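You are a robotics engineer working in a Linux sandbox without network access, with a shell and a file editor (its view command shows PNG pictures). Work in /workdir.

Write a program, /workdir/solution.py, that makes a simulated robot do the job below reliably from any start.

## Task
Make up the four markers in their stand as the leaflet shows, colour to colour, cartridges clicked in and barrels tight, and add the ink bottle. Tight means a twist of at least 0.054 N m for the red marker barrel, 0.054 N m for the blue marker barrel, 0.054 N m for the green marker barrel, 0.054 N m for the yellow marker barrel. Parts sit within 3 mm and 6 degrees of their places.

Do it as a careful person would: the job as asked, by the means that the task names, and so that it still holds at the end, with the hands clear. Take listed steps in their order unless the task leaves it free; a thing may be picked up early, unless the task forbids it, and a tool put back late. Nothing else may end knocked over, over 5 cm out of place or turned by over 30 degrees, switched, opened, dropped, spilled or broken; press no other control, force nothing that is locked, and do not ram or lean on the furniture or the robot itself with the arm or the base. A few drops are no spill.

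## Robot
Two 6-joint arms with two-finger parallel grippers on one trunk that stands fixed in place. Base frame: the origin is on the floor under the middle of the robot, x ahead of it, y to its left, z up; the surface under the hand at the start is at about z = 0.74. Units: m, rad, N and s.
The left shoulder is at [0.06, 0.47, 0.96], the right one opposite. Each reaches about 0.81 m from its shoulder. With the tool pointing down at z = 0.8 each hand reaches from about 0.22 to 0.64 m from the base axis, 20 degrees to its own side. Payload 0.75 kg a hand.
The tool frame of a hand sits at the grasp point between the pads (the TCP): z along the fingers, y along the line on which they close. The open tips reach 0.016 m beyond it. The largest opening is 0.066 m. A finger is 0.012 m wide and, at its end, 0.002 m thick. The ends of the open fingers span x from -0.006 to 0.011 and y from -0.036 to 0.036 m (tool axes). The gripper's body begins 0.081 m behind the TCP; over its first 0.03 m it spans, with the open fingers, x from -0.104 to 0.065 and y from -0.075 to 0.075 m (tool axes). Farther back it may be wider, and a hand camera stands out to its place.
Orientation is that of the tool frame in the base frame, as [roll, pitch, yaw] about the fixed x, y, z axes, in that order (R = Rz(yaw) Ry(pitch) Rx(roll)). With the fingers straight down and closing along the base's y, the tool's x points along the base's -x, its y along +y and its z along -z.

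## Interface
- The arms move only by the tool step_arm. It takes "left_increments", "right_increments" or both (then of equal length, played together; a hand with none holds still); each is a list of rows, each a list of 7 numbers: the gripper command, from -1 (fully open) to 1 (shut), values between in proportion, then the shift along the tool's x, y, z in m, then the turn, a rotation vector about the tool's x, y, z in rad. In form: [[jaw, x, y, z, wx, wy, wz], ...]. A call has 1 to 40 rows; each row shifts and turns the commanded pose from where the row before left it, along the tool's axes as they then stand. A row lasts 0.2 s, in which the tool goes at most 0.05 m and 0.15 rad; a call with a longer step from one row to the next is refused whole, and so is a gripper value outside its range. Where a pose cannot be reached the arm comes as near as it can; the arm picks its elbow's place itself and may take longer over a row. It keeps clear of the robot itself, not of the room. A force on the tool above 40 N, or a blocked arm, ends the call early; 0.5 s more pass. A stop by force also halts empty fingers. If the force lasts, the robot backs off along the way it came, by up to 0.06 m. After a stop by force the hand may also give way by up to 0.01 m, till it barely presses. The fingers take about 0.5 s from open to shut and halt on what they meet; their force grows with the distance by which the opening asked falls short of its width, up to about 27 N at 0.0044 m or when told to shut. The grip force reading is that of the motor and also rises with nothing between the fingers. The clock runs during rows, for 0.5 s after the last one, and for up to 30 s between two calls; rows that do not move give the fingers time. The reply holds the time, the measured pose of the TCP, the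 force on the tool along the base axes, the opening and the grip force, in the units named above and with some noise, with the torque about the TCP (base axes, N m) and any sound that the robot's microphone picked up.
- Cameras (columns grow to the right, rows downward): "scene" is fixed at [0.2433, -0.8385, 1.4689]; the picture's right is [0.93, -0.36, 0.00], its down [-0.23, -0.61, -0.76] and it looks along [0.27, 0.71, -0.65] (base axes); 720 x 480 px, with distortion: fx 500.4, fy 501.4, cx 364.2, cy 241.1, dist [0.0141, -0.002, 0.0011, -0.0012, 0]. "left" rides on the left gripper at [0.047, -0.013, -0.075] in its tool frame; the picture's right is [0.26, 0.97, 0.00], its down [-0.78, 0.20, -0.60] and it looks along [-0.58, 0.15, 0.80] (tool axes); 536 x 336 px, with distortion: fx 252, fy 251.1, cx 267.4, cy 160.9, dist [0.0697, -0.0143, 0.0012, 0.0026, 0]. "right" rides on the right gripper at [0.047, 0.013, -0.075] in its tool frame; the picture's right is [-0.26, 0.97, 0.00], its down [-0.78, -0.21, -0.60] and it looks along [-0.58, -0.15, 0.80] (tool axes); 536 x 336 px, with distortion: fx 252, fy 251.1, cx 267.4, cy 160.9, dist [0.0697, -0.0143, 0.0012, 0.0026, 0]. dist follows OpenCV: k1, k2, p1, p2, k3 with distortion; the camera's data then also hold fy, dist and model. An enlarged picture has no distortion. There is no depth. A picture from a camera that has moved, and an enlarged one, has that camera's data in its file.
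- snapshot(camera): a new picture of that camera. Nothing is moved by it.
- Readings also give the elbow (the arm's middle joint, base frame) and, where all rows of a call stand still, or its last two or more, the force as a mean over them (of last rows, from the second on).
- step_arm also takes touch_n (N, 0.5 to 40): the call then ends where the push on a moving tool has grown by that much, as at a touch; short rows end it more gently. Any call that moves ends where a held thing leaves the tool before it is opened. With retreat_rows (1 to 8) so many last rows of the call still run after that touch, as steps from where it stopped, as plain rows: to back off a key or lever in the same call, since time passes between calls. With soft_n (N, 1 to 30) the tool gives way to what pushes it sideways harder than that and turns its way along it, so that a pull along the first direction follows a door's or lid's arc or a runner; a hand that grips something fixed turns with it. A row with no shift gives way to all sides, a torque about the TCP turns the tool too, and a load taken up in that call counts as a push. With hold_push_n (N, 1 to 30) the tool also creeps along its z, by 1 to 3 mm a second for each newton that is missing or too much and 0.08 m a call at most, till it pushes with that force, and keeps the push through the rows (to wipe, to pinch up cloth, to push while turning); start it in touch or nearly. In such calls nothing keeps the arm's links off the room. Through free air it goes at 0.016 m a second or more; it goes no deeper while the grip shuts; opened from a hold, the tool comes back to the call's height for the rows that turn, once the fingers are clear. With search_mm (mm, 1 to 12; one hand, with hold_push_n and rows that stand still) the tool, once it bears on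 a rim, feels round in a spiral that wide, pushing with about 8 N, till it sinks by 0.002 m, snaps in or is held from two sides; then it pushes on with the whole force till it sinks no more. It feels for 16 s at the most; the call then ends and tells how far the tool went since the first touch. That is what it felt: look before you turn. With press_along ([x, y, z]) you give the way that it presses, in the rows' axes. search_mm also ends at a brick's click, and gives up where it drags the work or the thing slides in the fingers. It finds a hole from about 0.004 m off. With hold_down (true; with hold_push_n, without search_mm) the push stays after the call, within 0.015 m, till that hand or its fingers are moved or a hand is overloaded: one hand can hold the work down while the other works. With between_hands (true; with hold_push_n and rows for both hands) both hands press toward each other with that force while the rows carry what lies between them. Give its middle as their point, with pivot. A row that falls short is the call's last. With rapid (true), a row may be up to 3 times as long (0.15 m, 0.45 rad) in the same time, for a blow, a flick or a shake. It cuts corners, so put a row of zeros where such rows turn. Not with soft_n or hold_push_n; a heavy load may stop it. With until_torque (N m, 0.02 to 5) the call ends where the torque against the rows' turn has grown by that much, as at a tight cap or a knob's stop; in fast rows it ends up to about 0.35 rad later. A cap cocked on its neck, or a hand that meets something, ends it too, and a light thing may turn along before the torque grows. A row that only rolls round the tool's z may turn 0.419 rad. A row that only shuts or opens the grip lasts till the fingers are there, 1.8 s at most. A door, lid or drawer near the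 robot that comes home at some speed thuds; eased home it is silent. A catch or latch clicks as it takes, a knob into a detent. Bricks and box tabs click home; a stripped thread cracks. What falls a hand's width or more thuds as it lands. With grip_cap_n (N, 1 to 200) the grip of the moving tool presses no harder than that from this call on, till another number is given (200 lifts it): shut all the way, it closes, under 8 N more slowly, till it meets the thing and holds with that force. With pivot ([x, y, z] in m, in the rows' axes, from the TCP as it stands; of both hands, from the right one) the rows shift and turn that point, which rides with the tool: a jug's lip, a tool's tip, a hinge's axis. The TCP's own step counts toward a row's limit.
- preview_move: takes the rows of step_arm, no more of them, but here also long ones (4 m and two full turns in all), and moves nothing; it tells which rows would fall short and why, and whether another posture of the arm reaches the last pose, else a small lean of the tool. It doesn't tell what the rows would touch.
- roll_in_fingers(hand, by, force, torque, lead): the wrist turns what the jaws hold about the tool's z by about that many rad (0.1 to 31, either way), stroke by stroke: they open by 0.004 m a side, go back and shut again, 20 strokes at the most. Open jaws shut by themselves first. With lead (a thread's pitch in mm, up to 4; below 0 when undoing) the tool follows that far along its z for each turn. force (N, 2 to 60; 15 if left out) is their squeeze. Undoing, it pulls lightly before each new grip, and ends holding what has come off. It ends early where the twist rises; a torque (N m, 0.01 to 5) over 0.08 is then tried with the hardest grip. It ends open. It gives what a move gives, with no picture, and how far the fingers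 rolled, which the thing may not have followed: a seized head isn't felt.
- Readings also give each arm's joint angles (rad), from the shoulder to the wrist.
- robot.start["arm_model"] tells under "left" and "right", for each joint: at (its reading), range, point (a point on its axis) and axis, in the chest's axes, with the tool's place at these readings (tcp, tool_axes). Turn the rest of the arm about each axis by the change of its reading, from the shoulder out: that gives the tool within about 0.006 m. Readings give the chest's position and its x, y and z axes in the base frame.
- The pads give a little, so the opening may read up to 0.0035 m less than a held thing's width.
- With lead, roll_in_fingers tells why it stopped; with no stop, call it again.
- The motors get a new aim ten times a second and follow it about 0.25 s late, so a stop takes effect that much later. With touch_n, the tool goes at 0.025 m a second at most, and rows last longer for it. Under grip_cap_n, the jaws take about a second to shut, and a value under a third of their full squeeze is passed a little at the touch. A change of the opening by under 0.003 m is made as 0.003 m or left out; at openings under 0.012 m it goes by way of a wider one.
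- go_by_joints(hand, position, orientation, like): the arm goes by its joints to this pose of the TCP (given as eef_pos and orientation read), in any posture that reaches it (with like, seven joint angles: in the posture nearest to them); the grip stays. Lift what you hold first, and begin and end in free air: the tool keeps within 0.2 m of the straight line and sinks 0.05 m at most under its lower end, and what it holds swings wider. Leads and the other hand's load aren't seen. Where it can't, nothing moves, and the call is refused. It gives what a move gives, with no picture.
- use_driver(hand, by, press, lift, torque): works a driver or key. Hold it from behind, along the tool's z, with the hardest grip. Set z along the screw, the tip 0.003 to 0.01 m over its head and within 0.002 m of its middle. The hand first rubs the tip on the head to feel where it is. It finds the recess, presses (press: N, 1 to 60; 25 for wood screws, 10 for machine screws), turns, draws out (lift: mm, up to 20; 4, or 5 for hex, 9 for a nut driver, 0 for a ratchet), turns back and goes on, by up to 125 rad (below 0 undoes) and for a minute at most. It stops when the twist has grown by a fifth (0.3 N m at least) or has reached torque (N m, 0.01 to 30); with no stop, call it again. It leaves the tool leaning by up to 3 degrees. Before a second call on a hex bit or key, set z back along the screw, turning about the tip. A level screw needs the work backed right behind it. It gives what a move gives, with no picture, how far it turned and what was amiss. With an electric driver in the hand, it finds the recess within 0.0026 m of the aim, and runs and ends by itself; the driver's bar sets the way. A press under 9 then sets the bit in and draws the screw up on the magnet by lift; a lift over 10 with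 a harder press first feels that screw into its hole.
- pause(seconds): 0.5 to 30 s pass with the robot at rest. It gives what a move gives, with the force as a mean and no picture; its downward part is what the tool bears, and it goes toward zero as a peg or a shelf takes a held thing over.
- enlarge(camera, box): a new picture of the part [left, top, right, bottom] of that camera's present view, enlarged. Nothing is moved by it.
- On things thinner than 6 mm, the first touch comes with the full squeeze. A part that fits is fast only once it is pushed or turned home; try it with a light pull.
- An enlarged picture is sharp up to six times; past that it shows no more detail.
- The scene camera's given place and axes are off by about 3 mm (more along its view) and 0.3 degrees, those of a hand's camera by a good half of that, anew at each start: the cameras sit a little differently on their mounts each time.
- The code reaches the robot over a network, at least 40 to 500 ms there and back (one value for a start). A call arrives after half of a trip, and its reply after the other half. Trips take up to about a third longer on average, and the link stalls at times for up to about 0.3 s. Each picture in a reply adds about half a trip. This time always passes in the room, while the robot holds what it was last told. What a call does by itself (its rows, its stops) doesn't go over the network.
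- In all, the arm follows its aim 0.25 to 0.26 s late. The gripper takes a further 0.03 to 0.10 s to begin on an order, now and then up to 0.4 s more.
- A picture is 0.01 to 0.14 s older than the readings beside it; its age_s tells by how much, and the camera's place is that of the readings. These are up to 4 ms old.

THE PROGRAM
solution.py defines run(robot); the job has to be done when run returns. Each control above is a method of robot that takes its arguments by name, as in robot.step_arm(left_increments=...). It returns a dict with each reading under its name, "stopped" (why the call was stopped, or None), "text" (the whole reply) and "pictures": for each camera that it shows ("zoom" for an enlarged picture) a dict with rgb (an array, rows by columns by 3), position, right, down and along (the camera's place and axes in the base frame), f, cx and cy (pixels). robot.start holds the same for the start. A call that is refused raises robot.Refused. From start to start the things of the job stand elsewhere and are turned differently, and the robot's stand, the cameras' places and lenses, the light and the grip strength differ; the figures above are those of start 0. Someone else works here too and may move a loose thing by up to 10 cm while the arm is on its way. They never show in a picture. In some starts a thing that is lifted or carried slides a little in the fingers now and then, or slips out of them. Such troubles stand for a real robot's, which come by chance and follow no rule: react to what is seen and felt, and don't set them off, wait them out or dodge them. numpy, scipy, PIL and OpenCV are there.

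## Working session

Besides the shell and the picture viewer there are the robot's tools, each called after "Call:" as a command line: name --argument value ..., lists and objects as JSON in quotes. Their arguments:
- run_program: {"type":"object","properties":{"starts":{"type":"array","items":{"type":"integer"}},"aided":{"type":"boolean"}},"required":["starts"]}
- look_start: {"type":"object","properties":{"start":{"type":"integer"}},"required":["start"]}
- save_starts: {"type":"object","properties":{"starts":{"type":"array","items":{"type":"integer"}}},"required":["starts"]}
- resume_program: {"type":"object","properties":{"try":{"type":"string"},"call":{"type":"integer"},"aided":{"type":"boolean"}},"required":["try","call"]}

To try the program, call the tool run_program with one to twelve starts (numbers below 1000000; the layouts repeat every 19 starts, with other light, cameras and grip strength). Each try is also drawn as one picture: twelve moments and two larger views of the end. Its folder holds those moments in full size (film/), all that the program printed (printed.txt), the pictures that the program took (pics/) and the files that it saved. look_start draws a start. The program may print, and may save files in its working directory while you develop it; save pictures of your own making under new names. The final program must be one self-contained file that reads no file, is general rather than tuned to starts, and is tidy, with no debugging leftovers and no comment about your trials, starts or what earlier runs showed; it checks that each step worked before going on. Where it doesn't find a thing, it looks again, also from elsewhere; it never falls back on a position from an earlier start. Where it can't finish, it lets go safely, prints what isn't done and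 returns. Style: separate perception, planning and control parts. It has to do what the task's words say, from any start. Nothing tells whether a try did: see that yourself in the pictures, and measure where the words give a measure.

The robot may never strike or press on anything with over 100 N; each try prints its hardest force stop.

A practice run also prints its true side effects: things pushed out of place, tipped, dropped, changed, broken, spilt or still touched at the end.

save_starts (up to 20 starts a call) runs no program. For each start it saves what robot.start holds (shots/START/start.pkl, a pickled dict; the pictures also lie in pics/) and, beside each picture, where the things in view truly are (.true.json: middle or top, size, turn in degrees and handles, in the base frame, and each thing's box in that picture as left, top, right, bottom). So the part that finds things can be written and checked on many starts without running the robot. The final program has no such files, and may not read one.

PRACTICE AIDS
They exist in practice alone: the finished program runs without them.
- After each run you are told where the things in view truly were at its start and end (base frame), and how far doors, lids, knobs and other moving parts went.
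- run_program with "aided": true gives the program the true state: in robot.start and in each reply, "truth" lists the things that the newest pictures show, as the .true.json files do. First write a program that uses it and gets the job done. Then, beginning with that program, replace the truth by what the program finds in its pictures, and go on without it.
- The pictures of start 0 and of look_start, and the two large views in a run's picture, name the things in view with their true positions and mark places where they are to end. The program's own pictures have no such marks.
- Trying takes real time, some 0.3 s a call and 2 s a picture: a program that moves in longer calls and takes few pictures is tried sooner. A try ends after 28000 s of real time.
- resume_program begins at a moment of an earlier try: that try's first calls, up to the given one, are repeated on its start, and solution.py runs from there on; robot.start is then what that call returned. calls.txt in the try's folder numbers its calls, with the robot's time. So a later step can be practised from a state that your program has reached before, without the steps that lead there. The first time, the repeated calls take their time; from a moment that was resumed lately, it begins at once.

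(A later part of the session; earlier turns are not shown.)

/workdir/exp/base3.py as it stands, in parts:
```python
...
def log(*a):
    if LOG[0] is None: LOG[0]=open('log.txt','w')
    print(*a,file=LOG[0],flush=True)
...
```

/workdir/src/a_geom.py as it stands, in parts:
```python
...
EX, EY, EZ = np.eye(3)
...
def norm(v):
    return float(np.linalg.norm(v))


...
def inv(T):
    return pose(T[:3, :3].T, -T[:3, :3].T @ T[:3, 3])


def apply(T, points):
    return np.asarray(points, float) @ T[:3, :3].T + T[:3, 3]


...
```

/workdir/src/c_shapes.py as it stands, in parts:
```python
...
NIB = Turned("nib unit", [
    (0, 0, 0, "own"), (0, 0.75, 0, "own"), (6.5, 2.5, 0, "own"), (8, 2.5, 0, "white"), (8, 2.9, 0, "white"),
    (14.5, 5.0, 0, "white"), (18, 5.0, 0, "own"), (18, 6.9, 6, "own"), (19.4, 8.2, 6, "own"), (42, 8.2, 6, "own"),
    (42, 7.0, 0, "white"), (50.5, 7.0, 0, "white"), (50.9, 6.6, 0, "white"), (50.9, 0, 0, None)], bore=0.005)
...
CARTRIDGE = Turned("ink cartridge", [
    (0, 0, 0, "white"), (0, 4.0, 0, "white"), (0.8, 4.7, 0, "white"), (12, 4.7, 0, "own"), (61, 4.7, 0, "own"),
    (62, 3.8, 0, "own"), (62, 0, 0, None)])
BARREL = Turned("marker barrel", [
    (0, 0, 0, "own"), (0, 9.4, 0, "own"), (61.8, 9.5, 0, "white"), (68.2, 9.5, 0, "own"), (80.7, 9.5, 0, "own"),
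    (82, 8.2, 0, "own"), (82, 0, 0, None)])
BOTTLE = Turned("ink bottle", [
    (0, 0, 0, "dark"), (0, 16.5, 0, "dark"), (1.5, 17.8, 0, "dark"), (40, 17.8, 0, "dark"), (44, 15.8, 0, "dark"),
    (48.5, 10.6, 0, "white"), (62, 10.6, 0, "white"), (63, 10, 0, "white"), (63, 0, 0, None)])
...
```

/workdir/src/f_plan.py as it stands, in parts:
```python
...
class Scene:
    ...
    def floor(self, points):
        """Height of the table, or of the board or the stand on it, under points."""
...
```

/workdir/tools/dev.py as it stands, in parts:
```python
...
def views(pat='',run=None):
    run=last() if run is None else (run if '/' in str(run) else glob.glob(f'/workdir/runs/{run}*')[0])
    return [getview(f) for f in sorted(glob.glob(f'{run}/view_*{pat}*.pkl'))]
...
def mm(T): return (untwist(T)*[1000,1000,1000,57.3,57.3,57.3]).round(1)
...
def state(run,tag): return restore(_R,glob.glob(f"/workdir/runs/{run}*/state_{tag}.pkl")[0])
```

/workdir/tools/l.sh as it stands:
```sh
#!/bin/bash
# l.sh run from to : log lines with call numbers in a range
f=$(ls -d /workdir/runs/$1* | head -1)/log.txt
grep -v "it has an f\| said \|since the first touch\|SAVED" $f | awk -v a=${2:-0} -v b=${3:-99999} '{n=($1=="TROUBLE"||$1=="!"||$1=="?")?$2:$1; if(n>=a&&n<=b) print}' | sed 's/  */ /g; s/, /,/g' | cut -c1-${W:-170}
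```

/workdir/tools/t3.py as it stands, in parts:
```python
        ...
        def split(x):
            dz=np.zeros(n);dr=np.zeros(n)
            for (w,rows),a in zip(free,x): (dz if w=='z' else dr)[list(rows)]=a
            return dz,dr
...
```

```bash
cd /workdir && cat src/d_find.py && cat tools/dev.py tools/mm.py
```

```text
# ======================================================================
# Perception: finding the things in pictures
# ======================================================================

TABLE_Z = 0.740
STAND_TOP = TABLE_Z + STAND_HEIGHT
BOARD_TOP = TABLE_Z + BOARD_HEIGHT
LOOSE = np.array([0.05, 0.05, 0.05, 0.3, 0.3, 0.3])


def material_map(view, material):
    if material not in view.maps:
        view.maps[material] = likeness(cv2.GaussianBlur(view.rgb, (0, 0), 0.7), material, view.white) * (1 - view.hidden)
    return view.maps[material]


def patches(view, material, least=5):
    """Pixel lists of the connected patches of a material, the largest first."""
    mask = material_map(view, material) > 0.5
    _, labels, stats, _ = cv2.connectedComponentsWithStats(mask.astype(np.uint8))
    order = [k for k in np.argsort(-stats[:, cv2.CC_STAT_AREA]) if k and stats[k, cv2.CC_STAT_AREA] >= least]
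    return [np.argwhere(labels == k)[:, ::-1].astype(float) for k in order[:12]]


def surface_score(view, points, material):
    """Mean likeness of the picture to a material at some points; those out of sight count as unlike."""
    pixels = view.pixels(points)
    return float(np.mean(view.sample(pixels, material_map(view, material)) * view.inside(pixels)))


def find_stand(view, filled=()):
    """The stand's best fit in a picture, found by its row of coloured labels, or None."""
    eye = view.frame[:3, 3]
    spots = {colour: [view.on_plane(patch.mean(0), STAND_TOP) for patch in patches(view, colour)] for colour in COLOURS}
    wood = np.array([[x, y, 0] for x in np.linspace(-0.13, 0.13, 6) for y in (-0.012, 0.03)])
    guesses = []
    for first, second in itertools.combinations(COLOURS, 2):
        for a, b in itertools.product(spots[first], spots[second]):
            scale = (SOCKET_X[second] - SOCKET_X[first]) / (norm(b - a) + 1e-9)
            if 0.75 < scale < 1.35:
                T = pose(rot(EZ * heading(b - a)), eye + (a - eye) * scale) @ shift(-SOCKET_X[first], -LABEL_Y)
                score = sum(surface_score(view, apply(T, [[x, LABEL_Y, 0]]), colour) for colour, x in SOCKET_X.items())
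                guesses.append((score * surface_score(view, apply(T, wood), "wood"), T))
    guesses.sort(key=lambda guess: -guess[0])
    fits = [fit_outline([view], lambda e: stand_outline(e, filled), T, LOOSE, (12, 8, 5, 3, 2))
            for score, T in guesses[:3] if score > 0.5]
    fits = [fit for fit in fits if fit.support > 0.5 and fit.count > 80 and fit.T[2, 2] > 0.95]
    return max(fits, key=lambda fit: fit.support * fit.count, default=None)


def hiding(view, things, margin=0.0007):
    """The view with the pixels of some things, each a shape and its pose, marked as hidden."""
    view = copy.copy(view)
    view.hidden, view.maps = view.hidden.copy(), {}
    for shape, T in things:
        points = apply(inv(view.frame) @ T, shape.hull(margin))
        if points[:, 2].min() > 0.01:
            pixels = np.clip(view.project(points), -4000, 4000)
            cv2.fillConvexPoly(view.hidden, cv2.convexHull(np.round(pixels).astype(np.int32)), 1.0)
    return view


def lying(centre, azimuth, shape):
    """Pose of a part that lies with its middle at `centre` and its top end toward an azimuth."""
    up = flat(azimuth)
    return pose(np.column_stack([np.cross(EZ, up), EZ, up]), centre - up * shape.length / 2)


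def slide_outline(view, outline, T, reach, normal=EZ):
    """Slide a posed outline over the picture to where its materials lie inside it and not outside.

    Returns the score (up to 1) and the pose, moved in the plane of the given normal.
    """
    points, tangents, inward, materials, weights = outline.arrays()
    if not len(points):
        return 0.0, T
    points, origin = apply(T, points), T[:3, 3]
    pixels = view.pixels(points)
    along = unit(view.pixels(points + 1e-4 * tangents @ T[:3, :3].T) - pixels)
    normals = np.column_stack([-along[:, 1], along[:, 0]])
    normals *= np.sign(np.sum(normals * (view.pixels(points + 1e-4 * inward @ T[:3, :3].T) - pixels), 1))[:, None]
    per_metre = view.focal[0] / norm(origin - view.frame[:3, 3])
    steps = np.arange(-reach, reach + 1e-6, 0.0015) * per_metre
    slides = np.stack(np.meshgrid(steps, steps), -1).reshape(-1, 1, 2)
    weights = weights * np.where(materials == "white", 0.3, 1.0) * (materials != "crease")
    score = np.zeros(len(slides))
    for material in set(materials) - {"shade", "crease"}:
        rows, image = materials == material, material_map(view, material)
        for sign in (1, -1):
            probes = slides + pixels[rows] + sign * max(0.0014 * per_metre, 1.8) * normals[rows]
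            score += sign * (view.sample(probes, image) * view.inside(probes)) @ weights[rows]
    best = np.argmax(score)
    middle = points.mean(0)
    move = view.on_plane(view.pixels(middle) + slides[best, 0], middle @ normal, normal) - middle
    return score[best] / (np.sum(weights) + 1e-9), pose(p=move) @ T


def resting_poses(shape, view, pixel, floor):
    """The ways a part may stand or lie so that its coloured middle shows at a pixel."""
    middle = 0.6 * shape.length if shape in (NIB, CARTRIDGE) else 0.45 * shape.length
    for level in (TABLE_Z, BOARD_TOP, STAND_TOP):
        foot, centre = view.on_plane(pixel, level + middle) - EZ * middle, view.on_plane(pixel, level + shape.radius)
        if level in floor(foot + 0.015 * ring(4)) and (level < STAND_TOP or shape in (BARREL, BOTTLE)) and shape is not NIB:
            yield pose(p=foot)
        if level in floor(centre + 0.015 * ring(4)) and shape is not COLLAR:
            for azimuth in np.arange(24) * math.pi / 12:
                yield lying(centre - flat(azimuth) * (middle - shape.length / 2), azimuth, shape)


def seen_span(shape, T):
    """The heights of a loose part that show: a standing cartridge has its foot in a collar."""
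    return (COLLAR.length + 0.002 if shape is CARTRIDGE and T[2, 2] > 0.8 else -1.0), 1.0


def fit_part(views, shape, colour, T, spread=(0.004, 0.003, 0.1), reach=0.004, span=None):
    """Fit a part near a pose; `spread` gives the doubt of its level place, of its height and of its lean."""
    span = seen_span(shape, T) if span is None else span
    pixels = reach * max(view.focal[0] / norm(view.frame[:3, 3] - T[:3, 3]) for view in views)
    shifts = np.sqrt(np.square(T[:3, :3]).T @ np.square([spread[0], spread[0], spread[1]]))
    return fit_outline(views, lambda eye: shape.outline(eye, colour, span), T, [*shifts, *[spread[2]] * 3],
                       np.maximum(np.array([1.0, 0.5, 0.25, 0.0]) * pixels, [4, 3, 3, 2]))


def merit_of(fit, usual):
    """How convincing a fit is, if about a `usual` number of its outline's points should show."""
    return fit.support * min(1.0, fit.tried / max(usual, 1)) - 0.2 * fit.rms


def refit_part(view, shape, colour, T, spread, reach=0.004, span=None, jolt=0.003):
    """Fit a part near a pose; as long as that isn't convincing, try again from a little to every side."""
    best = fit_part([view], shape, colour, T, spread, reach, span)
    usual = best.tried
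    for _ in range(3):
        if merit_of(best, usual) > 0.83:
            break
        start = best.T if best.support > 0.4 else T
        fits = [fit_part([view], shape, colour, start @ pose(p=jolt * way), spread, reach, span)
                for way in np.vstack([np.eye(3), -np.eye(3), 2 * EZ, -2 * EZ])]
        other = max(fits, key=lambda fit: merit_of(fit, usual))
        if merit_of(other, usual) < merit_of(best, usual) + 0.025:
            break
        best = other
    return best


def find_parts(view, shape, colour, floor, allowed):
    """Fits of all parts of one kind and colour in a picture, the best first.

    `floor(points)` gives the heights of what lies under points, `allowed(point)` whether a part may be there.
    """
    material = {BOTTLE: "dark", COLLAR: "pale wood"}.get(shape, colour)
    eye, fits = view.frame[:3, 3], []
    for patch in patches(view, material):
        pixel = patch.mean(0)
        place = view.on_plane(pixel, BOARD_TOP + shape.radius)
        area = len(patch) * (norm(place - eye) / view.focal[0]) ** 2 / (2 * shape.radius * shape.length)
        if not 0.08 < area < 5:
            continue
        guesses = sorted((slide_outline(view, shape.outline(apply(inv(T), eye), colour, seen_span(shape, T)), T, 0.015)
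                          for T in resting_poses(shape, view, pixel, floor) if allowed(T[:3, 3])),
                         key=lambda guess: -guess[0])
        for score, T in guesses[:3]:
            if score > max(0.3, 0.75 * guesses[0][0]):
                fit = fit_part([view], shape, colour, T, (0.01, 0.004, 0.12))
                fit.score = score * fit.support
                if fit.support > 0.45 and fit.count > 15:
                    fits.append(fit)
    distinct = []
    for fit in sorted(fits, key=lambda fit: -fit.score):
        middle = EZ * shape.length / 2
        if all(norm(apply(fit.T, middle) - apply(other.T, middle)) > 0.015 for other in distinct):
            distinct.append(fit)
    return distinct


def agreed_parts(views, shape, colour, floor, allowed):
    """Fits of one kind of part from several pictures, scored by how well all the pictures bear each of them out."""
    fits = sorted((fit for view in views for fit in find_parts(view, shape, colour, floor, allowed)),
                  key=lambda fit: -fit.score)[:6]
    for fit in fits:
        checks = [fit_part([view], shape, colour, fit.T, (0.002, 0.001, 0.03), 0.003) for view in views]
        seen = [check.support for check in checks if check.tried > 0.6 * fit.tried]
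        fit.score *= np.mean(seen + [0.5])
    return sorted(fits, key=lambda fit: -fit.score)


def find_collars(view, on_board):
    """Poses of the wooden collars that stand on the boards."""
    fits = find_parts(view, COLLAR, None, lambda points: [BOARD_TOP], on_board)
    return [pose(p=fit.T[:3, 3]) for fit in fits if fit.score > 0.3]


def find_held(view, shape, colour, grasp):
    """The best fit of a part that the fingers should hold in a given grasp, though it may have slid or rolled."""
    eye, expected = view.frame[:3, 3], view.tool @ grasp
    fits = [refit_part(view, shape, colour, expected, (0.002, 0.002, 0.04), 0.003, (-1, 1))]
    usual = fits[0].tried
    if merit_of(fits[0], usual) < 0.68:
        guesses = []
        for lean in (0.0, -0.12, 0.12, -0.25, 0.25, -0.4, 0.4):
            T = view.tool @ pose(p=PAD) @ pose(rot(EY * lean)) @ pose(p=-PAD) @ grasp
            normal = unit(np.cross(T[:3, 2], view.tool[:3, 1]))
            normal = normal * np.sign(normal @ (eye - T[:3, 3]))
            for along in (-0.006, 0.0, 0.006):
                moved = T @ shift(z=along)
                guesses.append((slide_outline(view, shape.outline(apply(inv(moved), eye), colour), moved, 0.009, normal),
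                                0.1 * abs(lean)))
        guesses.sort(key=lambda guess: guess[1] - guess[0][0])
        rolls = np.radians([0, 15, 30, -15] if shape is NIB else [0])
        others = [fit_part([view], shape, colour, turned(T, roll), (0.003, 0.003, 0.1), 0.003, (-1, 1))
                  for T in [expected] + [guess[0][1] for guess in guesses[:5]] for roll in rolls]
        others.sort(key=lambda fit: -merit_of(fit, usual))
        fits += [refit_part(view, shape, colour, fit.T, (0.003, 0.003, 0.1), 0.003, (-1, 1)) for fit in others[:2]]
    for fit in fits:
        between = abs(apply(inv(view.tool) @ fit.T, EZ * shape.length / 2)[1])
        beside = norm(apply(inv(fit.T) @ view.tool, PAD)[:2])
        slid = max(norm(apply(fit.T, end) - apply(expected, end)) for end in (0 * EZ, shape.length * EZ))
        fit.score = merit_of(fit, usual) - 50 * (max(0.0, between - 0.002) + max(0.0, beside - 0.006)) - 4 * slid
    best = max(fits, key=lambda fit: fit.score)
    roll = heading((inv(expected) @ best.T)[:3, 0])
    best.T = turned(best.T, (wrap(roll, math.pi / 3) if shape is NIB else 0.0) - roll)
    return best


def find_offered(view, shape, colour, T):
    """The best fit of a part that the other hand holds out at about a pose."""
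    eye, spread = view.frame[:3, 3], (0.002, 0.002, 0.015)
    fits = [refit_part(view, shape, colour, T, spread, span=(-1, 1))]
    if fits[0].support < 0.65:
        _, moved = slide_outline(view, shape.outline(apply(inv(T), eye), colour), T, 0.018, unit(eye - T[:3, 3]))
        fits.append(refit_part(view, shape, colour, moved, spread, span=(-1, 1)))
    return max(fits, key=lambda fit: fit.support)


def find_board(views, side):
    """The best fit of the parts board on one side (1 for left), or None."""
    points = np.vstack([np.zeros((0, 3))] + [view.on_plane(patch[::7], BOARD_TOP) for view in views
                                             for patch in patches(view, "mat", 400)])
    points = points[(np.abs(points[:, 0] - 0.46) < 0.3) & (np.abs(points[:, 1] - side * 0.35) < 0.45)]
    if len(points) < 100:
        return None
    cells = np.zeros((90, 120), np.float32)
    corner = np.array([0.01, side * 0.35 - 0.6, BOARD_TOP])
    cells[tuple(((points - corner)[:, :2] / 0.01).astype(int).T)] = 1
    guesses = []
    for yaw in np.radians(np.arange(-40, 41, 5)):
        grid = np.abs((np.stack(np.mgrid[-22:23, -22:23], -1) * 0.01) @ rot(EZ * yaw)[:2, :2])
        score = cv2.filter2D(cells, -1, np.all(grid < BOARD_HALF, -1).astype(np.float32), borderType=cv2.BORDER_CONSTANT)
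        middle = np.argwhere(score > score.max() - 0.5).mean(0)
        guesses.append((score.max(), pose(rot(EZ * yaw), corner + np.append(middle + 0.5, 0) * 0.01)))
    fits = [fit_outline(views, board_outline, T, [0.03, 0.03, 0.003, 0.01, 0.01, 0.15], (20, 10, 5, 3))
            for _, T in sorted(guesses, key=lambda guess: -guess[0])[:3]]
    best = max(fits, key=lambda fit: fit.count)
    return best if best.support > 0.35 else None


def find_front(views):
    """Where along x the table begins, or None: the line with bright, grey table behind it and something darker before it."""
    xs, ys = np.arange(0.10, 0.42, 0.004), np.arange(-0.4, 0.25, 0.01)
    grid = np.stack([*np.meshgrid(xs, ys, indexing="ij"), np.full((len(xs), len(ys)), TABLE_Z)], -1)
    edge, seen = np.zeros(len(xs) - 4), np.zeros(len(xs) - 4)
    for view in views:
        pixels = view.pixels(grid)
        ahead = apply(inv(view.frame), grid)[..., 2] > 0.05
        shown = ahead & view.inside(pixels) & (view.sample(pixels, view.hidden) < 0.5)
        rgb = view.sample(pixels)
        light, table = rgb.mean(-1), likeness(rgb, "white", view.white) > 0.8
        shown = shown[4:] & shown[:-4]
        edge += np.sum(shown & table[4:] & (light[4:] > 1.25 * light[:-4]), 1)
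        seen += shown.sum(1)
    share = np.convolve(edge / (seen + 20), np.ones(3) / 3, "same")
    return xs[np.argmax(share) + 2] if share.max() > 0.3 else None
import sys,pickle,glob,os
sys.path.insert(0,'/workdir/tools')
from pic import load,last,Image
from mont import mont
from truth import truth
import numpy as np
np.set_printoptions(precision=4,suppress=True,linewidth=200)
for _f in sorted(glob.glob('/workdir/src/[a-z]_*.py')): exec(compile(open(_f).read(),_f,'exec'))
def rpose(r,h): return pose(Rotation.from_euler('xyz',r[h+'_orientation']).as_matrix(),r[h+'_eef_pos'])
def rq(r,h): return np.array(r[h+'_joint angles'])[[0,1,3,4,5,6]]
def draw(view,shape,T,reach=3,scale=1):
    im=cv2.resize(view.rgb.astype(np.uint8),None,fx=scale,fy=scale,interpolation=cv2.INTER_CUBIC)
    m=measure_outline(view,shape,T,reach)
    if m is None: return im
    for p,n,o,q in zip(m['pixels'],m['normals'],m['offsets'],m['quality']):
        c=(0,255,0) if q>.2 and abs(o)<1 else (255,255,0) if q>.2 else (255,0,255)
        x=(p+.5)*scale-.5; cv2.circle(im,(int(round(x[0]*8)),int(round(x[1]*8))),6,c,-1,shift=3)
    return im
def groups(view,shape,T,reach=3,acc=None):
    m=measure_outline(view,shape,T,reach)
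    mm=1000*np.linalg.norm(apply(inv(view.frame)@T,m['points']),axis=1)/view.focal[0]
    out={}
    for t in sorted(set(m['tags'])):
        k=(m['tags']==t)&(m['quality']>.2)
        if k.sum()>1:
            out[t]=round(float(np.median(m['offsets'][k]*mm[k])),2)
            if acc is not None: acc.setdefault(t,[]).append(out[t])
    return out
def getview(f):
    tag,d,x=pickle.load(open(f,'rb'));v=View.__new__(View);v.__dict__.update(d);v.rgb=v.rgb.astype(np.float32)
    if v.hidden is not None: v.hidden=v.hidden.astype(np.float32)
    v.maps={};v.tag=tag;v.x=x;v.file=f;return v
def views(pat='',run=None):
    run=last() if run is None else (run if '/' in str(run) else glob.glob(f'/workdir/runs/{run}*')[0])
    return [getview(f) for f in sorted(glob.glob(f'{run}/view_*{pat}*.pkl'))]
def u8(v): return v.rgb.astype(np.uint8)
def rectify(v,o,u,w,ur,wr,k,grid=10,gamma=1):
    U,W=np.meshgrid(np.arange(ur[0],ur[1],1/k),np.arange(wr[1],wr[0],-1/k))
    P=np.asarray(o)+U[...,None]*np.asarray(u)/1000+W[...,None]*np.asarray(w)/1000
    im=(255*(v.sample(v.pixels(P))/255)**gamma).astype(np.uint8).copy();g=im.copy()
    for a in range(int(np.ceil(ur[0]/grid))*grid,ur[1],grid):
        x=int((a-ur[0])*k);cv2.line(g,(x,0),(x,9999),(255,0,255),1);cv2.putText(im,str(a),(x+1,10),0,.33,(255,0,255))
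    for a in range(int(np.ceil(wr[0]/grid))*grid,wr[1],grid):
        y=int((wr[1]-a)*k);cv2.line(g,(0,y),(9999,y),(255,0,255),1);cv2.putText(im,str(a),(0,y-1),0,.33,(255,0,255))
    return cv2.addWeighted(im,.72,g,.28,0)
def mm(T): return (untwist(T)*[1000,1000,1000,57.3,57.3,57.3]).round(1)
exec(open('/workdir/exp/base3.py').read())
class _R: start=None
def state(run,tag): return restore(_R,glob.glob(f"/workdir/runs/{run}*/state_{tag}.pkl")[0])
exec(open('/workdir/tools/dev.py').read())
ims=[]
for a in sys.argv[1:]:
    r,ns=a.split(':')
    for n in ns.split(','):
        v=getview(glob.glob(f'/workdir/runs/{r}/view_{int(n):03d}_*.pkl')[0])
        K={k.kind:k for k in(NIB,CARTRIDGE,BARREL,BOTTLE)}.get(v.x.get('kind'));T=v.x.get('T')
        im=u8(v) if T is None or os.environ.get('RAW') else draw(v,(lambda e:K.outline(e,v.x['colour'])) if K else stand_outline,T)
        im=cv2.resize(im,(536,336),interpolation=cv2.INTER_AREA);cv2.putText(im,f'{r[4:]} {n} {v.tag}',(4,14),0,.5,(255,0,255),1);ims.append(im)
mont(ims,'v/a.png',min(3,len(ims)),float(os.environ.get('SC',.8)))
```

```bash
cd /workdir && ls runs/052_start66 runs/052_start66/pics 2>/dev/null | head -30; sed -n 148,168p runs/052_start66/calls.txt | cut -c1-200; echo; sed -n 248,267p runs/052_start66/calls.txt | cut -c1-200; cat runs/052_start66/printed.txt
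```

```text
runs/052_start66:
calls.txt
film.png
printed.txt
solution.py
148 288.0 s step_arm
149 288.9 s step_arm
150 293.6 s step_arm
151 293.6 s enlarge
152 295.3 s step_arm
153 300.9 s step_arm
154 302.3 s step_arm
155 303.2 s step_arm
156 304.2 s step_arm
157 305.2 s step_arm
158 306.6 s step_arm
159 307.5 s step_arm
160 308.5 s step_arm
161 309.5 s step_arm
162 310.4 s step_arm
163 311.4 s step_arm
164 312.4 s step_arm
165 313.8 s step_arm
166 316.1 s step_arm
167 318.9 s step_arm
168 319.9 s step_arm

248 428.3 s step_arm
249 431.4 s step_arm
250 431.4 s enlarge
251 433.0 s step_arm
252 434.2 s step_arm
253 435.6 s step_arm
254 436.5 s step_arm
255 437.5 s step_arm
256 438.9 s step_arm
257 439.9 s step_arm
258 440.9 s step_arm
259 441.8 s step_arm
260 442.8 s step_arm
261 443.8 s step_arm
262 444.7 s step_arm
263 445.7 s step_arm
264 447.1 s step_arm
265 449.4 s step_arm
266 452.2 s step_arm
267 453.7 s step_arm
setback: the fingers didn't get to the green nib unit
setback: the fingers didn't get to the green nib unit
setback: the fingers didn't get to the green nib unit
setback: the fingers didn't get to the green nib unit
setback: the fingers didn't get to the green nib unit
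setback: the fingers didn't get to the green nib unit
setback: there is no way to take the red nib unit
setback: the fingers didn't get to the red nib unit
setback: the red nib unit isn't where it was
setback: there is no way to take the red nib unit
setback: the fingers didn't get to the red nib unit
setback: the fingers didn't get to the red nib unit
setback: the fingers didn't get to the red nib unit
not fitted: red nib unit, red ink cartridge, red marker barrel
```

```bash
cd /workdir && W=220 tools/l.sh 053_start66 100 420 | grep -v " lower\| stand " | head -80
```

```text
 102 meet v31 ([2.6,1.9,-2.6,-0.1,-0.1,-0.0],0.83,75) 
 104 meet v32 ([0.6,-0.0,-0.6,-0.1,-0.1,-0.1],0.77,75) 
 110 received r [0.6,0.5,-0.1] lag [1,17,-4,6,-3,-1] w 0.0154
 113 held v33 ([-0.4,0.3,-1.4,-0.2,1.2,0.0],0.77,97) 
 118 held v35 ([0.8,0.1,-1.8,0.2,-0.3,0.1],0.77,97) 
 132 probe r [-0.2,-0.2,2.6] lag [-1,19,7,-2,-6,4] w 0.0154
 138 seat v38 ([0.4,-0.1,-0.6,-0.2,0.6,-0.1],0.97,87) 
138 done yellow nib unit 262.8 cpu 36
 142 inspect v39 ([-2.7,-1.2,-2.5,1.1,-0.8,-0.1],0.88,133) 
142 pick green nib unit L merit 2.11 tilt 20 open 35 274.9
 153 take l [1.2,-0.3,3.6] lag [0,30,4,-7,-3,3] w 0.0348
 154 shut l [0.9,-1.6,3.9] lag [-5,31,5,4,-2,-14] w 0.0175
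 155 lifted l [0.1,1.0,-0.6] lag [-1,-20,-5,-7,1,10] w 0.0175
 156 held v40 ([3.1,1.1,3.1,0.1,0.1,0.0],0.87,114) 
 158 held v41 ([0.1,-0.8,0.6,-0.6,-0.2,-0.5],0.83,110) 
 162 meet v42 ([2.5,1.4,-2.4,0.0,-0.2,-0.2],0.79,77) 
 164 meet v43 ([0.3,-0.3,-0.4,-0.1,-0.3,0.0],0.78,79) 
 170 received r [0.2,0.6,-0.2] lag [-1,15,0,5,-2,0] w 0.0154
 173 held v44 ([-0.7,0.1,-1.2,-0.1,1.2,-0.1],0.83,106) 
 178 held v46 ([-0.0,-0.1,-0.0,-0.2,0.1,-0.1],0.72,91) 
 191 probe r [-0.2,-0.3,2.8] lag [-2,23,2,1,2,3] w 0.0154
 197 seat v49 ([0.4,-0.3,-0.5,0.1,0.9,0.1],0.94,87) 
197 done green nib unit 348.6 cpu 41
 201 inspect v50 ([5.1,0.4,-1.4,0.2,-0.1,-0.1],0.92,144) 
201 pick blue nib unit L merit 2.1 tilt 10 open 35 361.9
 213 take l [1.6,-1.0,3.2] lag [-7,34,5,-10,-14,3] w 0.034
 214 shut l [2.8,-0.7,3.3] lag [-6,34,6,-8,-12,-2] w 0.0175
 215 lifted l [-1.7,3.6,-2.3] lag [-3,-19,-4,-3,6,0] w 0.0175
 216 held v51 ([-0.3,0.4,-4.5,2.0,0.1,-1.3],0.85,119) 
 218 held v52 ([0.0,0.3,0.1,-0.5,-0.1,-0.2],0.84,117) 
 222 meet v53 ([5.0,1.5,0.5,-1.5,0.2,0.1],0.92,64) 
 224 meet v54 ([0.3,-0.5,-0.5,-0.2,-0.0,-0.0],0.76,61) 
 229 received r [0.4,0.6,-0.4] lag [0,17,-2,5,2,-3] w 0.0154
 232 held v55 ([-1.0,0.4,-0.5,0.2,1.0,0.1],0.8,100) 
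 237 held v57 ([-0.1,-0.1,-0.0,-0.1,0.1,0.1],0.7,87) 
 248 probe r [-0.2,-0.0,3.1] lag [2,16,17,-9,-15,7] w 0.0154
 254 seat v60 ([0.4,-0.3,-0.5,0.2,1.9,-0.3],0.89,63) 
254 done blue nib unit 433.2 cpu 47
TROUBLE 254 trouble Trouble('there is no way to take the red nib unit') ['advance','fetch']
 259 locate v61 ([1.6,-1.2,0.4,1.4,-0.3,0.0],0.99,355) ('',array([ 0.4349,-0.0723,-0.6107]))
 265 board [0.4717 0.2617 0.0356] [0.4621 0.2598 0.0437]
 269 stock red nib unit 0.42 [0.325 0.267 0.755] lying None
 272 inspect v64 ([1.4,-0.6,3.1,0.1,-0.4,0.0],0.92,145) 
272 pick red nib unit L merit 2.09 tilt 10 open 35 467.8
 283 take l [1.2,-0.2,3.2] lag [6,37,1,-5,-4,6] w 0.0338
 284 shut l [1.4,-2.1,3.2] lag [3,36,3,-5,1,4] w 0.0175
 285 lifted l [-0.6,-1.0,-0.6] lag [1,-18,-4,0,3,0] w 0.0175
 286 held v65 ([1.1,0.2,0.5,-0.2,-0.3,-0.2],0.87,116) 
 288 held v66 ([0.1,-0.3,0.2,-0.2,-0.1,-0.0],0.85,114) 
 292 meet v67 ([-3.8,0.6,-0.7,0.8,-0.1,-0.5],0.8,67) 
 294 meet v68 ([0.5,-0.2,0.9,-0.1,0.2,-0.4],0.71,58) 
 301 received r [-0.9,-0.1,-0.3] lag [2,16,-2,3,6,-1] w 0.0154
 304 held v69 ([2.5,0.1,-0.9,-0.4,-1.3,0.5],0.79,97) 
 310 held v71 ([0.0,0.0,-0.1,0.1,-0.2,-0.1],0.78,99) 
 324 probe r [1.4,0.6,2.6] lag [3,21,4,-4,0,1] w 0.0154
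 330 seat v74 ([-0.0,-0.2,-1.0,-0.2,-0.6,0.1],0.68,56) 
330 done red nib unit 551.6 cpu 54
 334 inspect v75 ([0.5,-0.9,-1.1,-0.8,-0.6,0.0],0.98,58) 
334 pick red ink cartridge L merit 2.14 tilt 15 open 25 567.5
 344 take l [-0.1,-0.4,3.0] lag [0,-20,2,1,2,0] w 0.0246
 345 shut l [-0.2,-0.6,3.5] lag [-1,-19,3,1,0,0] w 0.0084
 346 lifted l [-2.7,1.2,-2.7] lag [-1,-21,-6,2,3,-2] w 0.0084
 347 held v76 ([4.9,0.6,-0.3,1.4,-1.8,0.0],0.91,86) 
 351 held v78 ([-1.1,1.2,1.5,-0.7,1.1,0.0],0.73,70) 
 361 probe l [0.7,0.0,3.0] lag [2,26,-5,2,5,4] w 0.0084
 367 seat v81 ([0.4,-1.2,-0.7,-0.1,-0.3,0.0],0.67,57) 
 377 above r [0.5,-0.4,-0.2] lag [1,21,2,-4,2,0] w 0.0213
 379 push 6 r [1.2,-1.0,-0.5] lag [1,34,14,-2,-1,0] w 0.0084
 380 push 10 r [1.5,-1.3,-0.6] lag [1,43,18,0,0,1] w 0.0084
 381 push 14 r [1.5,-2.1,-0.9] lag [0,54,16,1,6,0] w 0.0084
 ! 382 heard snap
 382 push 18 r [1.8,-4.2,-2.3] lag [3,59,24,-2,-2,2] w 0.0084
385 done red ink cartridge 632.1 cpu 59
 389 inspect v83 ([6.3,-1.1,-2.4,-1.2,-0.7,-0.0],1.0,58) 
389 pick blue ink cartridge L merit 2.1 tilt 15 open 25 643.2
 396 take l [-0.9,-0.2,-0.7] lag [0,-17,2,1,1,2] w 0.0254
 397 shut l [-1.2,-0.4,-0.2] lag [0,-16,2,0,-1,3] w 0.0084
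 398 lifted l [0.5,-0.3,-0.2] lag [0,-22,-3,0,2,3] w 0.0084
 399 held v84 ([2.4,0.7,0.5,1.1,-0.1,0.0],0.88,82) 
 403 held v86 ([0.2,0.4,0.9,-0.5,-0.4,-0.0],0.86,80) 
```

```bash
cd /workdir && cat > tools/t31.py <<'E'
import glob,re,sys,numpy as np
rows=[]
for f in sorted(glob.glob('/workdir/runs/0[45]*/log.txt')):
    r=f.split('/')[-2]
    if int(r[:3])<46: continue
    L=open(f).read().splitlines();name=None
    for i,l in enumerate(L):
        m=re.match(r'(\d+) pick (.*?) ([LR]) merit (\S+) tilt (\d+)',l)
        if m: name=m.group(2);tilt=int(m.group(5));rest='RESTAGE' in l
        m=re.match(r'\s+(\d+) take (\w) \[(.*?)\] lag \[(.*?)\]',l)
        if m and name:
            g=np.array(eval(m.group(3)));lag=eval(m.group(4))
            nxt=[x for x in L[i+1:i+6] if ' held ' in x or 'TROUBLE' in x]
            rows.append((r,int(m.group(1)),name.split()[-2] if 'bottle' not in name else 'bottle',g,lag,tilt,rest,nxt[0].strip()[:110] if nxt else ''))
for kind in ('nib','ink','marker','bottle'):
    G=np.array([x[3] for x in rows if x[2]==kind]);print(kind,len(G),'z pct',np.percentile(G[:,2],[5,50,75,90,95,99]).round(1),'xy',np.percentile(np.linalg.norm(G[:,:2],axis=1),[50,90,99]).round(1))
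for x in rows:
    if np.linalg.norm(x[3])>3.0: print(*x)
E
python3 tools/t31.py
```

```text
nib 184 z pct [-1.4 -0.1  0.3  0.7  0.8  3.2] xy [1.  2.1 2.9]
ink 163 z pct [-1.5  0.6  1.8  2.8  3.3  4.2] xy [0.7 1.1 1.8]
marker 160 z pct [-1.3 -0.3  0.2  0.5  0.7  0.8] xy [0.7 1.7 2.5]
bottle 41 z pct [-1.1  0.1  0.4  0.6  0.7  0.8] xy [0.8 1.7 2.8]
048_start19 402 ink [0.  0.4 3.3] (2, -23, 9, 3, 1, 4) 15 False 405 held v81 ([-0.4, 0.5, 0.2, 0.4, 0.2, -0.0], 0.91, 81) ([0.559, 0.174, 0.812], -90.0, 1)
048_start19 452 ink [ 0.9 -0.2  2.9] (1, -19, 0, -2, 4, 4) 15 False 455 held v89 ([1.5, 0.6, -0.1, 0.1, -0.2, 0.0], 0.89, 79) ([0.557, 0.292, 0.812], -90.0, 0)
048_start21 807 marker [-1.6 -2.3 -1.1] (-1, 13, 8, -2, -12, -7) 10 False 810 held v141 ([-1.2, 1.8, 0.5, -0.1, 0.3, 0.0], 0.92, 110) ([0.422, -0.275, 0.836], -91.0, 0)
048_start23 438 ink [ 0.4 -0.2  4.3] (0, -17, 0, -3, -6, 2) 20 False 441 held v85 ([1.1, -0.4, 1.2, -0.4, -0.3, -0.0], 0.94, 86) ([0.52, 0.121, 0.815], -85.0, 0)
048_start26 598 ink [ 0.9 -0.6  3.7] (1, -24, 8, -2, 0, 1) 42 False 601 held v97 ([-0.5, 1.5, 1.3, -0.2, -0.1, -0.0], 0.96, 68) ([0.568, 0.066, 0.807], -85.0, 1)
048_start33 441 ink [-0.3 -1.   2.9] (2, -19, 3, -9, 2, 8) 30 False 444 held v86 ([-0.0, 0.6, 1.2, -0.5, -0.4, -0.0], 0.94, 87) ([0.468, 0.262, 0.811], -82.0, 0)
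050_start39 561 ink [-0.  -1.6  3.8] (2, -18, -3, 1, 4, 2) 20 False 564 held v99 ([0.0, 1.1, 1.6, 0.2, 0.2, -0.0], 0.91, 85)
050_start42 500 ink [0.5 0.5 4.2] (0, -14, 2, 9, 4, -7) 15 False 503 held v93 ([0.5, 0.3, 0.8, 0.5, 0.3, -0.0], 0.91, 81)
050_start44 133 nib [-1.7  2.6 -0.6] (3, 17, 3, 2, -5, 3) 20 False 136 held v30 ([-2.4, 0.3, 0.4, 0.9, 0.7, 0.4], 0.9, 123)
050_start44 670 ink [0.6 0.3 3.1] (3, -14, -12, 7, -2, 1) 36 False 673 held v120 ([2.4, -1.8, 0.4, 0.7, -0.1, 0.0], 0.95, 74)
050_start50 513 ink [-1.5 -1.1 -3.7] (3, -31, 13, 3, -4, -4) 42 False 516 held v99 ([-0.5, 7.3, 1.5, 0.3, -0.4, 0.0], 0.79, 54)
051_start54 517 ink [-0.7  0.1  3.5] (-1, -15, -5, 4, -2, -5) 15 False 520 held v91 ([0.3, 0.1, 1.5, -0.1, -0.7, -0.0], 0.91, 84)
051_start55 368 ink [ 0.5 -0.8  3. ] (2, -18, -5, 1, 1, 4) 20 False 371 held v78 ([1.1, 1.3, -0.2, 0.3, -0.4, 0.0], 0.89, 83)
051_start55 786 marker [-2.1 -1.1 -2.4] (2, 19, 3, -5, -10, -1) 0 False 789 held v130 ([1.5, 1.4, 0.4, -0.3, -1.5, -0.0], 0.88, 99)
051_start64 375 ink [-1.4  0.9 -4.8] (4, -32, 23, 8, -3, -5) 25 False 378 held v77 ([-4.5, 3.3, 1.8, 0.6, 1.1, -0.0], 0.91, 77)
051_start64 430 ink [0.9 0.1 5.1] (2, -20, 5, -2, -1, 4) 30 False 433 held v85 ([-1.3, 3.1, 2.4, 0.1, -0.2, 0.0], 0.96, 90)
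051_start64 484 ink [1.7 0.  3.5] (0, -20, 4, 6, 6, -11) 36 False 487 held v93 ([0.2, 4.0, 1.9, 1.4, 0.9, -0.0], 0.95, 71)
051_start67 355 ink [ 0.5 -0.3  3.5] (-1, -18, -12, -1, 6, 0) 15 False 358 held v75 ([1.0, -0.1, 1.7, -0.1, -0.0, -0.0], 0.92, 82)
053_start63 377 ink [-2.1 -1.1 -2. ] (2, -22, -8, -3, 3, 5) 15 False 380 held v75 ([-0.3, 0.0, 0.4, 0.7, -0.7, 0.0], 0.88, 78)
053_start63 559 ink [ 1.2  0.4 -4.2] (5, -27, 8, 4, -1, 0) 42 False 562 held v101 ([1.3, -1.1, 1.4, -0.3, 0.1, 0.0], 0.94, 85)
053_start66 153 nib [ 1.2 -0.3  3.6] (0, 30, 4, -7, -3, 3) 20 False 156 held v40 ([3.1, 1.1, 3.1, 0.1, 0.1, 0.0], 0.87, 114)
053_start66 213 nib [ 1.6 -1.   3.2] (-7, 34, 5, -10, -14, 3) 10 False 216 held v51 ([-0.3, 0.4, -4.5, 2.0, 0.1, -1.3], 0.85, 119)
053_start66 283 nib [ 1.2 -0.2  3.2] (6, 37, 1, -5, -4, 6) 10 False 286 held v65 ([1.1, 0.2, 0.5, -0.2, -0.3, -0.2], 0.87, 116)
053_start66 344 ink [-0.1 -0.4  3. ] (0, -20, 2, 1, 2, 0) 15 False 347 held v76 ([4.9, 0.6, -0.3, 1.4, -1.8, 0.0], 0.91, 86)
053_start87 558 ink [-0.7 -0.1  3.1] (6, -14, 1, -6, -7, 8) 36 False 561 held v88 ([-0.1, -2.8, -1.4, 2.1, 0.3, -0.0], 0.96, 79)
```

```bash
cd /workdir && W=260 tools/l.sh 053_start66 0 101 | grep -v " lower\| stand " | head -40; cat > /tmp/a.py <<'E'
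exec(open('/workdir/tools/dev.py').read())
for run in ('053_start66','053_start87','053_start63','053_start86'):
    job=state(run,'survey');sc=job.scene
    out=[]
    for v in views('inspect',run):
        K={k.kind:k for k in(NIB,CARTRIDGE,BARREL,BOTTLE)}[v.x['kind']];T=v.x['T']
        up=T[2,2]>.8;mid=apply(T,EZ*K.length/2)
        out.append((v.x['kind'][:3],round((mid[2]-(K.length/2 if up else K.radius)-float(sc.floor(mid)))*1000,1)))
    print(run,out)
    for h in job.hands: print('  mount',mm(inv(h.arm.given_mount)@h.arm.mount))
E
python3 /tmp/a.py; cat src/e_calib.py
```

```text
 35 calibrated [ 0.4653 -0.0743 -0.4946] [0.7 2. 0.9 1.8 1.3 0.9 0.7 0.9 0.7 1.3 2. 0.8 0.6 1.1]
 47 stock yellow marker barrel 0.59 [ 0.362 -0.447 0.789] up None
 47 stock green marker barrel 0.58 [ 0.351 -0.357 0.789] up None
 47 stock blue marker barrel 0.51 [ 0.437 -0.346 0.789] up None
 47 stock red marker barrel 0.42 [ 0.448 -0.436 0.789] up None
 47 stock ink bottle 0.4 [ 0.573 -0.41 0.78 ] up None
 60 stock blue ink cartridge 0.82 [0.513 0.347 0.779] up None
 60 stock yellow ink cartridge 0.61 [0.516 0.288 0.779] up None
 60 stock green nib unit 0.48 [0.442 0.279 0.756] lying None
 60 stock blue nib unit 0.45 [0.445 0.215 0.756] lying None
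 60 stock yellow nib unit 0.45 [0.326 0.224 0.756] lying None
 60 stock red nib unit 0.44 [0.32 0.266 0.748] lying None
 60 stock green ink cartridge 0.42 [0.521 0.174 0.779] up None
 60 stock red ink cartridge 0.21 [0.519 0.229 0.779] up None
 60 front 0.2560000000000001 0.6821207806681446
60 stroke R recess [-0.037 -0.001 0. ] lean 20 to [ 0.4319 -0.0683 -0.5725]
 67 down r [0.8,-0.4,4.4] lag [0,22,7,6,-7,-3] w 0.0
 74 drag r [0.9,-1.8,3.4] lag [40,-1,11,27,13,-3] w 0.0
 74 force [-3.0715 1.3389 -4. ] 
 81 locate v27 ([4.2,-2.0,-0.3,1.1,0.1,-2.1],0.98,390) ('',array([ 0.4344,-0.0723,-0.6092]))
 85 inspect v28 ([0.1,-0.9,2.0,0.5,0.1,-0.2],0.89,140) 
85 pick yellow nib unit L merit 2.2 tilt 20 open 35 191.3
 93 take l [0.7,0.1,2.7] lag [0,33,7,-1,-13,-5] w 0.0343
 94 shut l [3.0,0.6,2.5] lag [2,33,7,9,-7,-7] w 0.0175
 95 lifted l [-1.0,-1.7,0.3] lag [-2,-19,-5,1,2,-6] w 0.0175
 96 held v29 ([-0.2,-0.1,1.2,0.6,0.2,-0.3],0.83,106) 
 98 held v30 ([0.2,-0.6,0.5,-0.5,-0.2,-0.1],0.85,110) 
053_start66 [('nib', np.float64(-1.1)), ('nib', np.float64(-1.7)), ('nib', np.float64(-1.4)), ('nib', np.float64(-2.1)), ('ink', np.float64(-2.5)), ('ink', np.float64(-2.4)), ('ink', np.float64(-2.2)), ('ink', np.float64(-0.3)), ('ink', np.float64(-1.1)), ('mar', np.float64(1.0)), ('mar', np.float64(1.3)), ('mar', np.float64(2.0)), ('mar', np.float64(2.3)), ('ink', np.float64(-1.0))]
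  mount [ 0.1 -3.4  5.3 -0.1 -0.4  0.9]
  mount [ 0.3  0.4  4.2 -0.2 -0.1  0.2]
053_start87 [('nib', np.float64(-0.6)), ('nib', np.float64(-1.9)), ('nib', np.float64(-0.8)), ('nib', np.float64(-2.7)), ('nib', np.float64(-2.1)), ('ink', np.float64(-1.7)), ('ink', np.float64(-3.3)), ('ink', np.float64(-2.7)), ('ink', np.float64(-2.9)), ('ink', np.float64(-4.6)), ('ink', np.float64(-4.6)), ('mar', np.float64(0.1)), ('mar', np.float64(-0.2)), ('mar', np.float64(-0.1)), ('mar', np.float64(-0.8)), ('ink', np.float64(-0.5))]
  mount [-0.2  0.8  2.1 -0.2  0.1  0. ]
  mount [-0.7 -1.5 -3.3 -0.1  0.   0.2]
053_start63 [('nib', np.float64(-0.1)), ('nib', np.float64(-0.3)), ('nib', np.float64(-1.1)), ('nib', np.float64(-0.5)), ('ink', np.float64(-1.6)), ('ink', np.float64(-2.7)), ('ink', np.float64(-3.7)), ('ink', np.float64(-0.8)), ('mar', np.float64(-0.4)), ('mar', np.float64(-0.3)), ('mar', np.float64(-0.6)), ('mar', np.float64(-0.5)), ('ink', np.float64(-1.9))]
  mount [ 0.2  0.4 -1.3 -0.1  0.2  0. ]
  mount [ 0.   1.   0.8 -0.2 -0.1  0.3]
053_start86 [('nib', np.float64(-0.6)), ('nib', np.float64(-0.2)), ('nib', np.float64(-0.9)), ('nib', np.float64(-0.5)), ('nib', np.float64(-0.6)), ('ink', np.float64(-1.6)), ('ink', np.float64(-1.7)), ('ink', np.float64(-2.4)), ('ink', np.float64(-1.6)), ('mar', np.float64(-0.1)), ('mar', np.float64(-0.4)), ('mar', np.float64(-1.2)), ('mar', np.float64(0.3)), ('ink', np.float64(-2.0))]
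  mount [-1.5 -1.2 -0.9 -0.1  0.2 -0.2]
  mount [ 1.9 -1.  -2.  -0.2 -0.1 -0. ]


# ======================================================================
# Perception: the arms' errors, from sightings of the stand
# ======================================================================


def stand_pose(place):
    return pose(rot(EZ * place[2]), [place[0], place[1], STAND_TOP])


def place_of(T):
    return np.array([T[0, 3], T[1, 3], heading(T[:3, 0])])


class Sighting:
    """The stand as one hand saw it: its pose in the tool frame, and how far to trust that."""

    def __init__(self, kinematics, view, fit):
        self.kin, self.joints = kinematics, view.joints
        self.seen = inv(view.tool) @ fit.T
        lever = np.eye(6)
        lever[:3, 3:] = np.cross(inv(self.seen)[:3, 3], np.eye(3)).T
        wobble = lever @ np.diag(np.square([0.0003] * 3 + [0.002] * 3)) @ lever.T
        floor = np.diag(np.square([0.0003] * 3 + [0.004, 0.002, 0.001]))
        self.whiten = np.linalg.inv(np.linalg.cholesky(2 * fit.covariance + wobble + floor))

    def stand(self):
        return self.kin.forward(self.joints) @ self.seen

    def misfit(self, place):
        return self.whiten @ untwist(inv(self.stand()) @ stand_pose(place))


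ERROR_SPREAD = np.array([0.015] * 3 + [0.05] * 3 + [0.004] * 3 + [0.008] * 3 + [0.0015] * 3 + [0.004] * 3)


def calibrate(arms, sightings):
    """Set the arms' errors so that in all sightings the stand lies level at one place; returns that place."""
    def residuals(x):
        errors = x[:-3].reshape(len(arms), -1)
        for kin, error in zip(arms, errors):
            kin.set_errors(error.copy())
        return np.concatenate([sighting.misfit(x[-3:]) for sighting in sightings] + list(errors / ERROR_SPREAD))

    x = np.concatenate([kin.errors for kin in arms] + [place_of(sightings[-1].stand())])
    x = least_squares(residuals, x, loss="soft_l1", f_scale=2.0, x_scale=0.01, max_nfev=15, ftol=1e-3).x
    residuals(x)
    return x[-3:]


def camera_mount(views, given_mount):
    """The camera's true pose on the hand, from where the wide open fingers show in its pictures."""
    local = [copy.copy(view) for view in views]
    for view in local:
        view.frame, view.hidden = given_mount, np.zeros_like(view.hidden)
    fit = fit_outline(local, lambda eye: finger_outline(eye, FULL_OPENING), np.eye(4), [0.002] * 3 + [0.003] * 3,
                      (10, 6, 3, 2))
    return inv(fit.T) @ given_mount
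```

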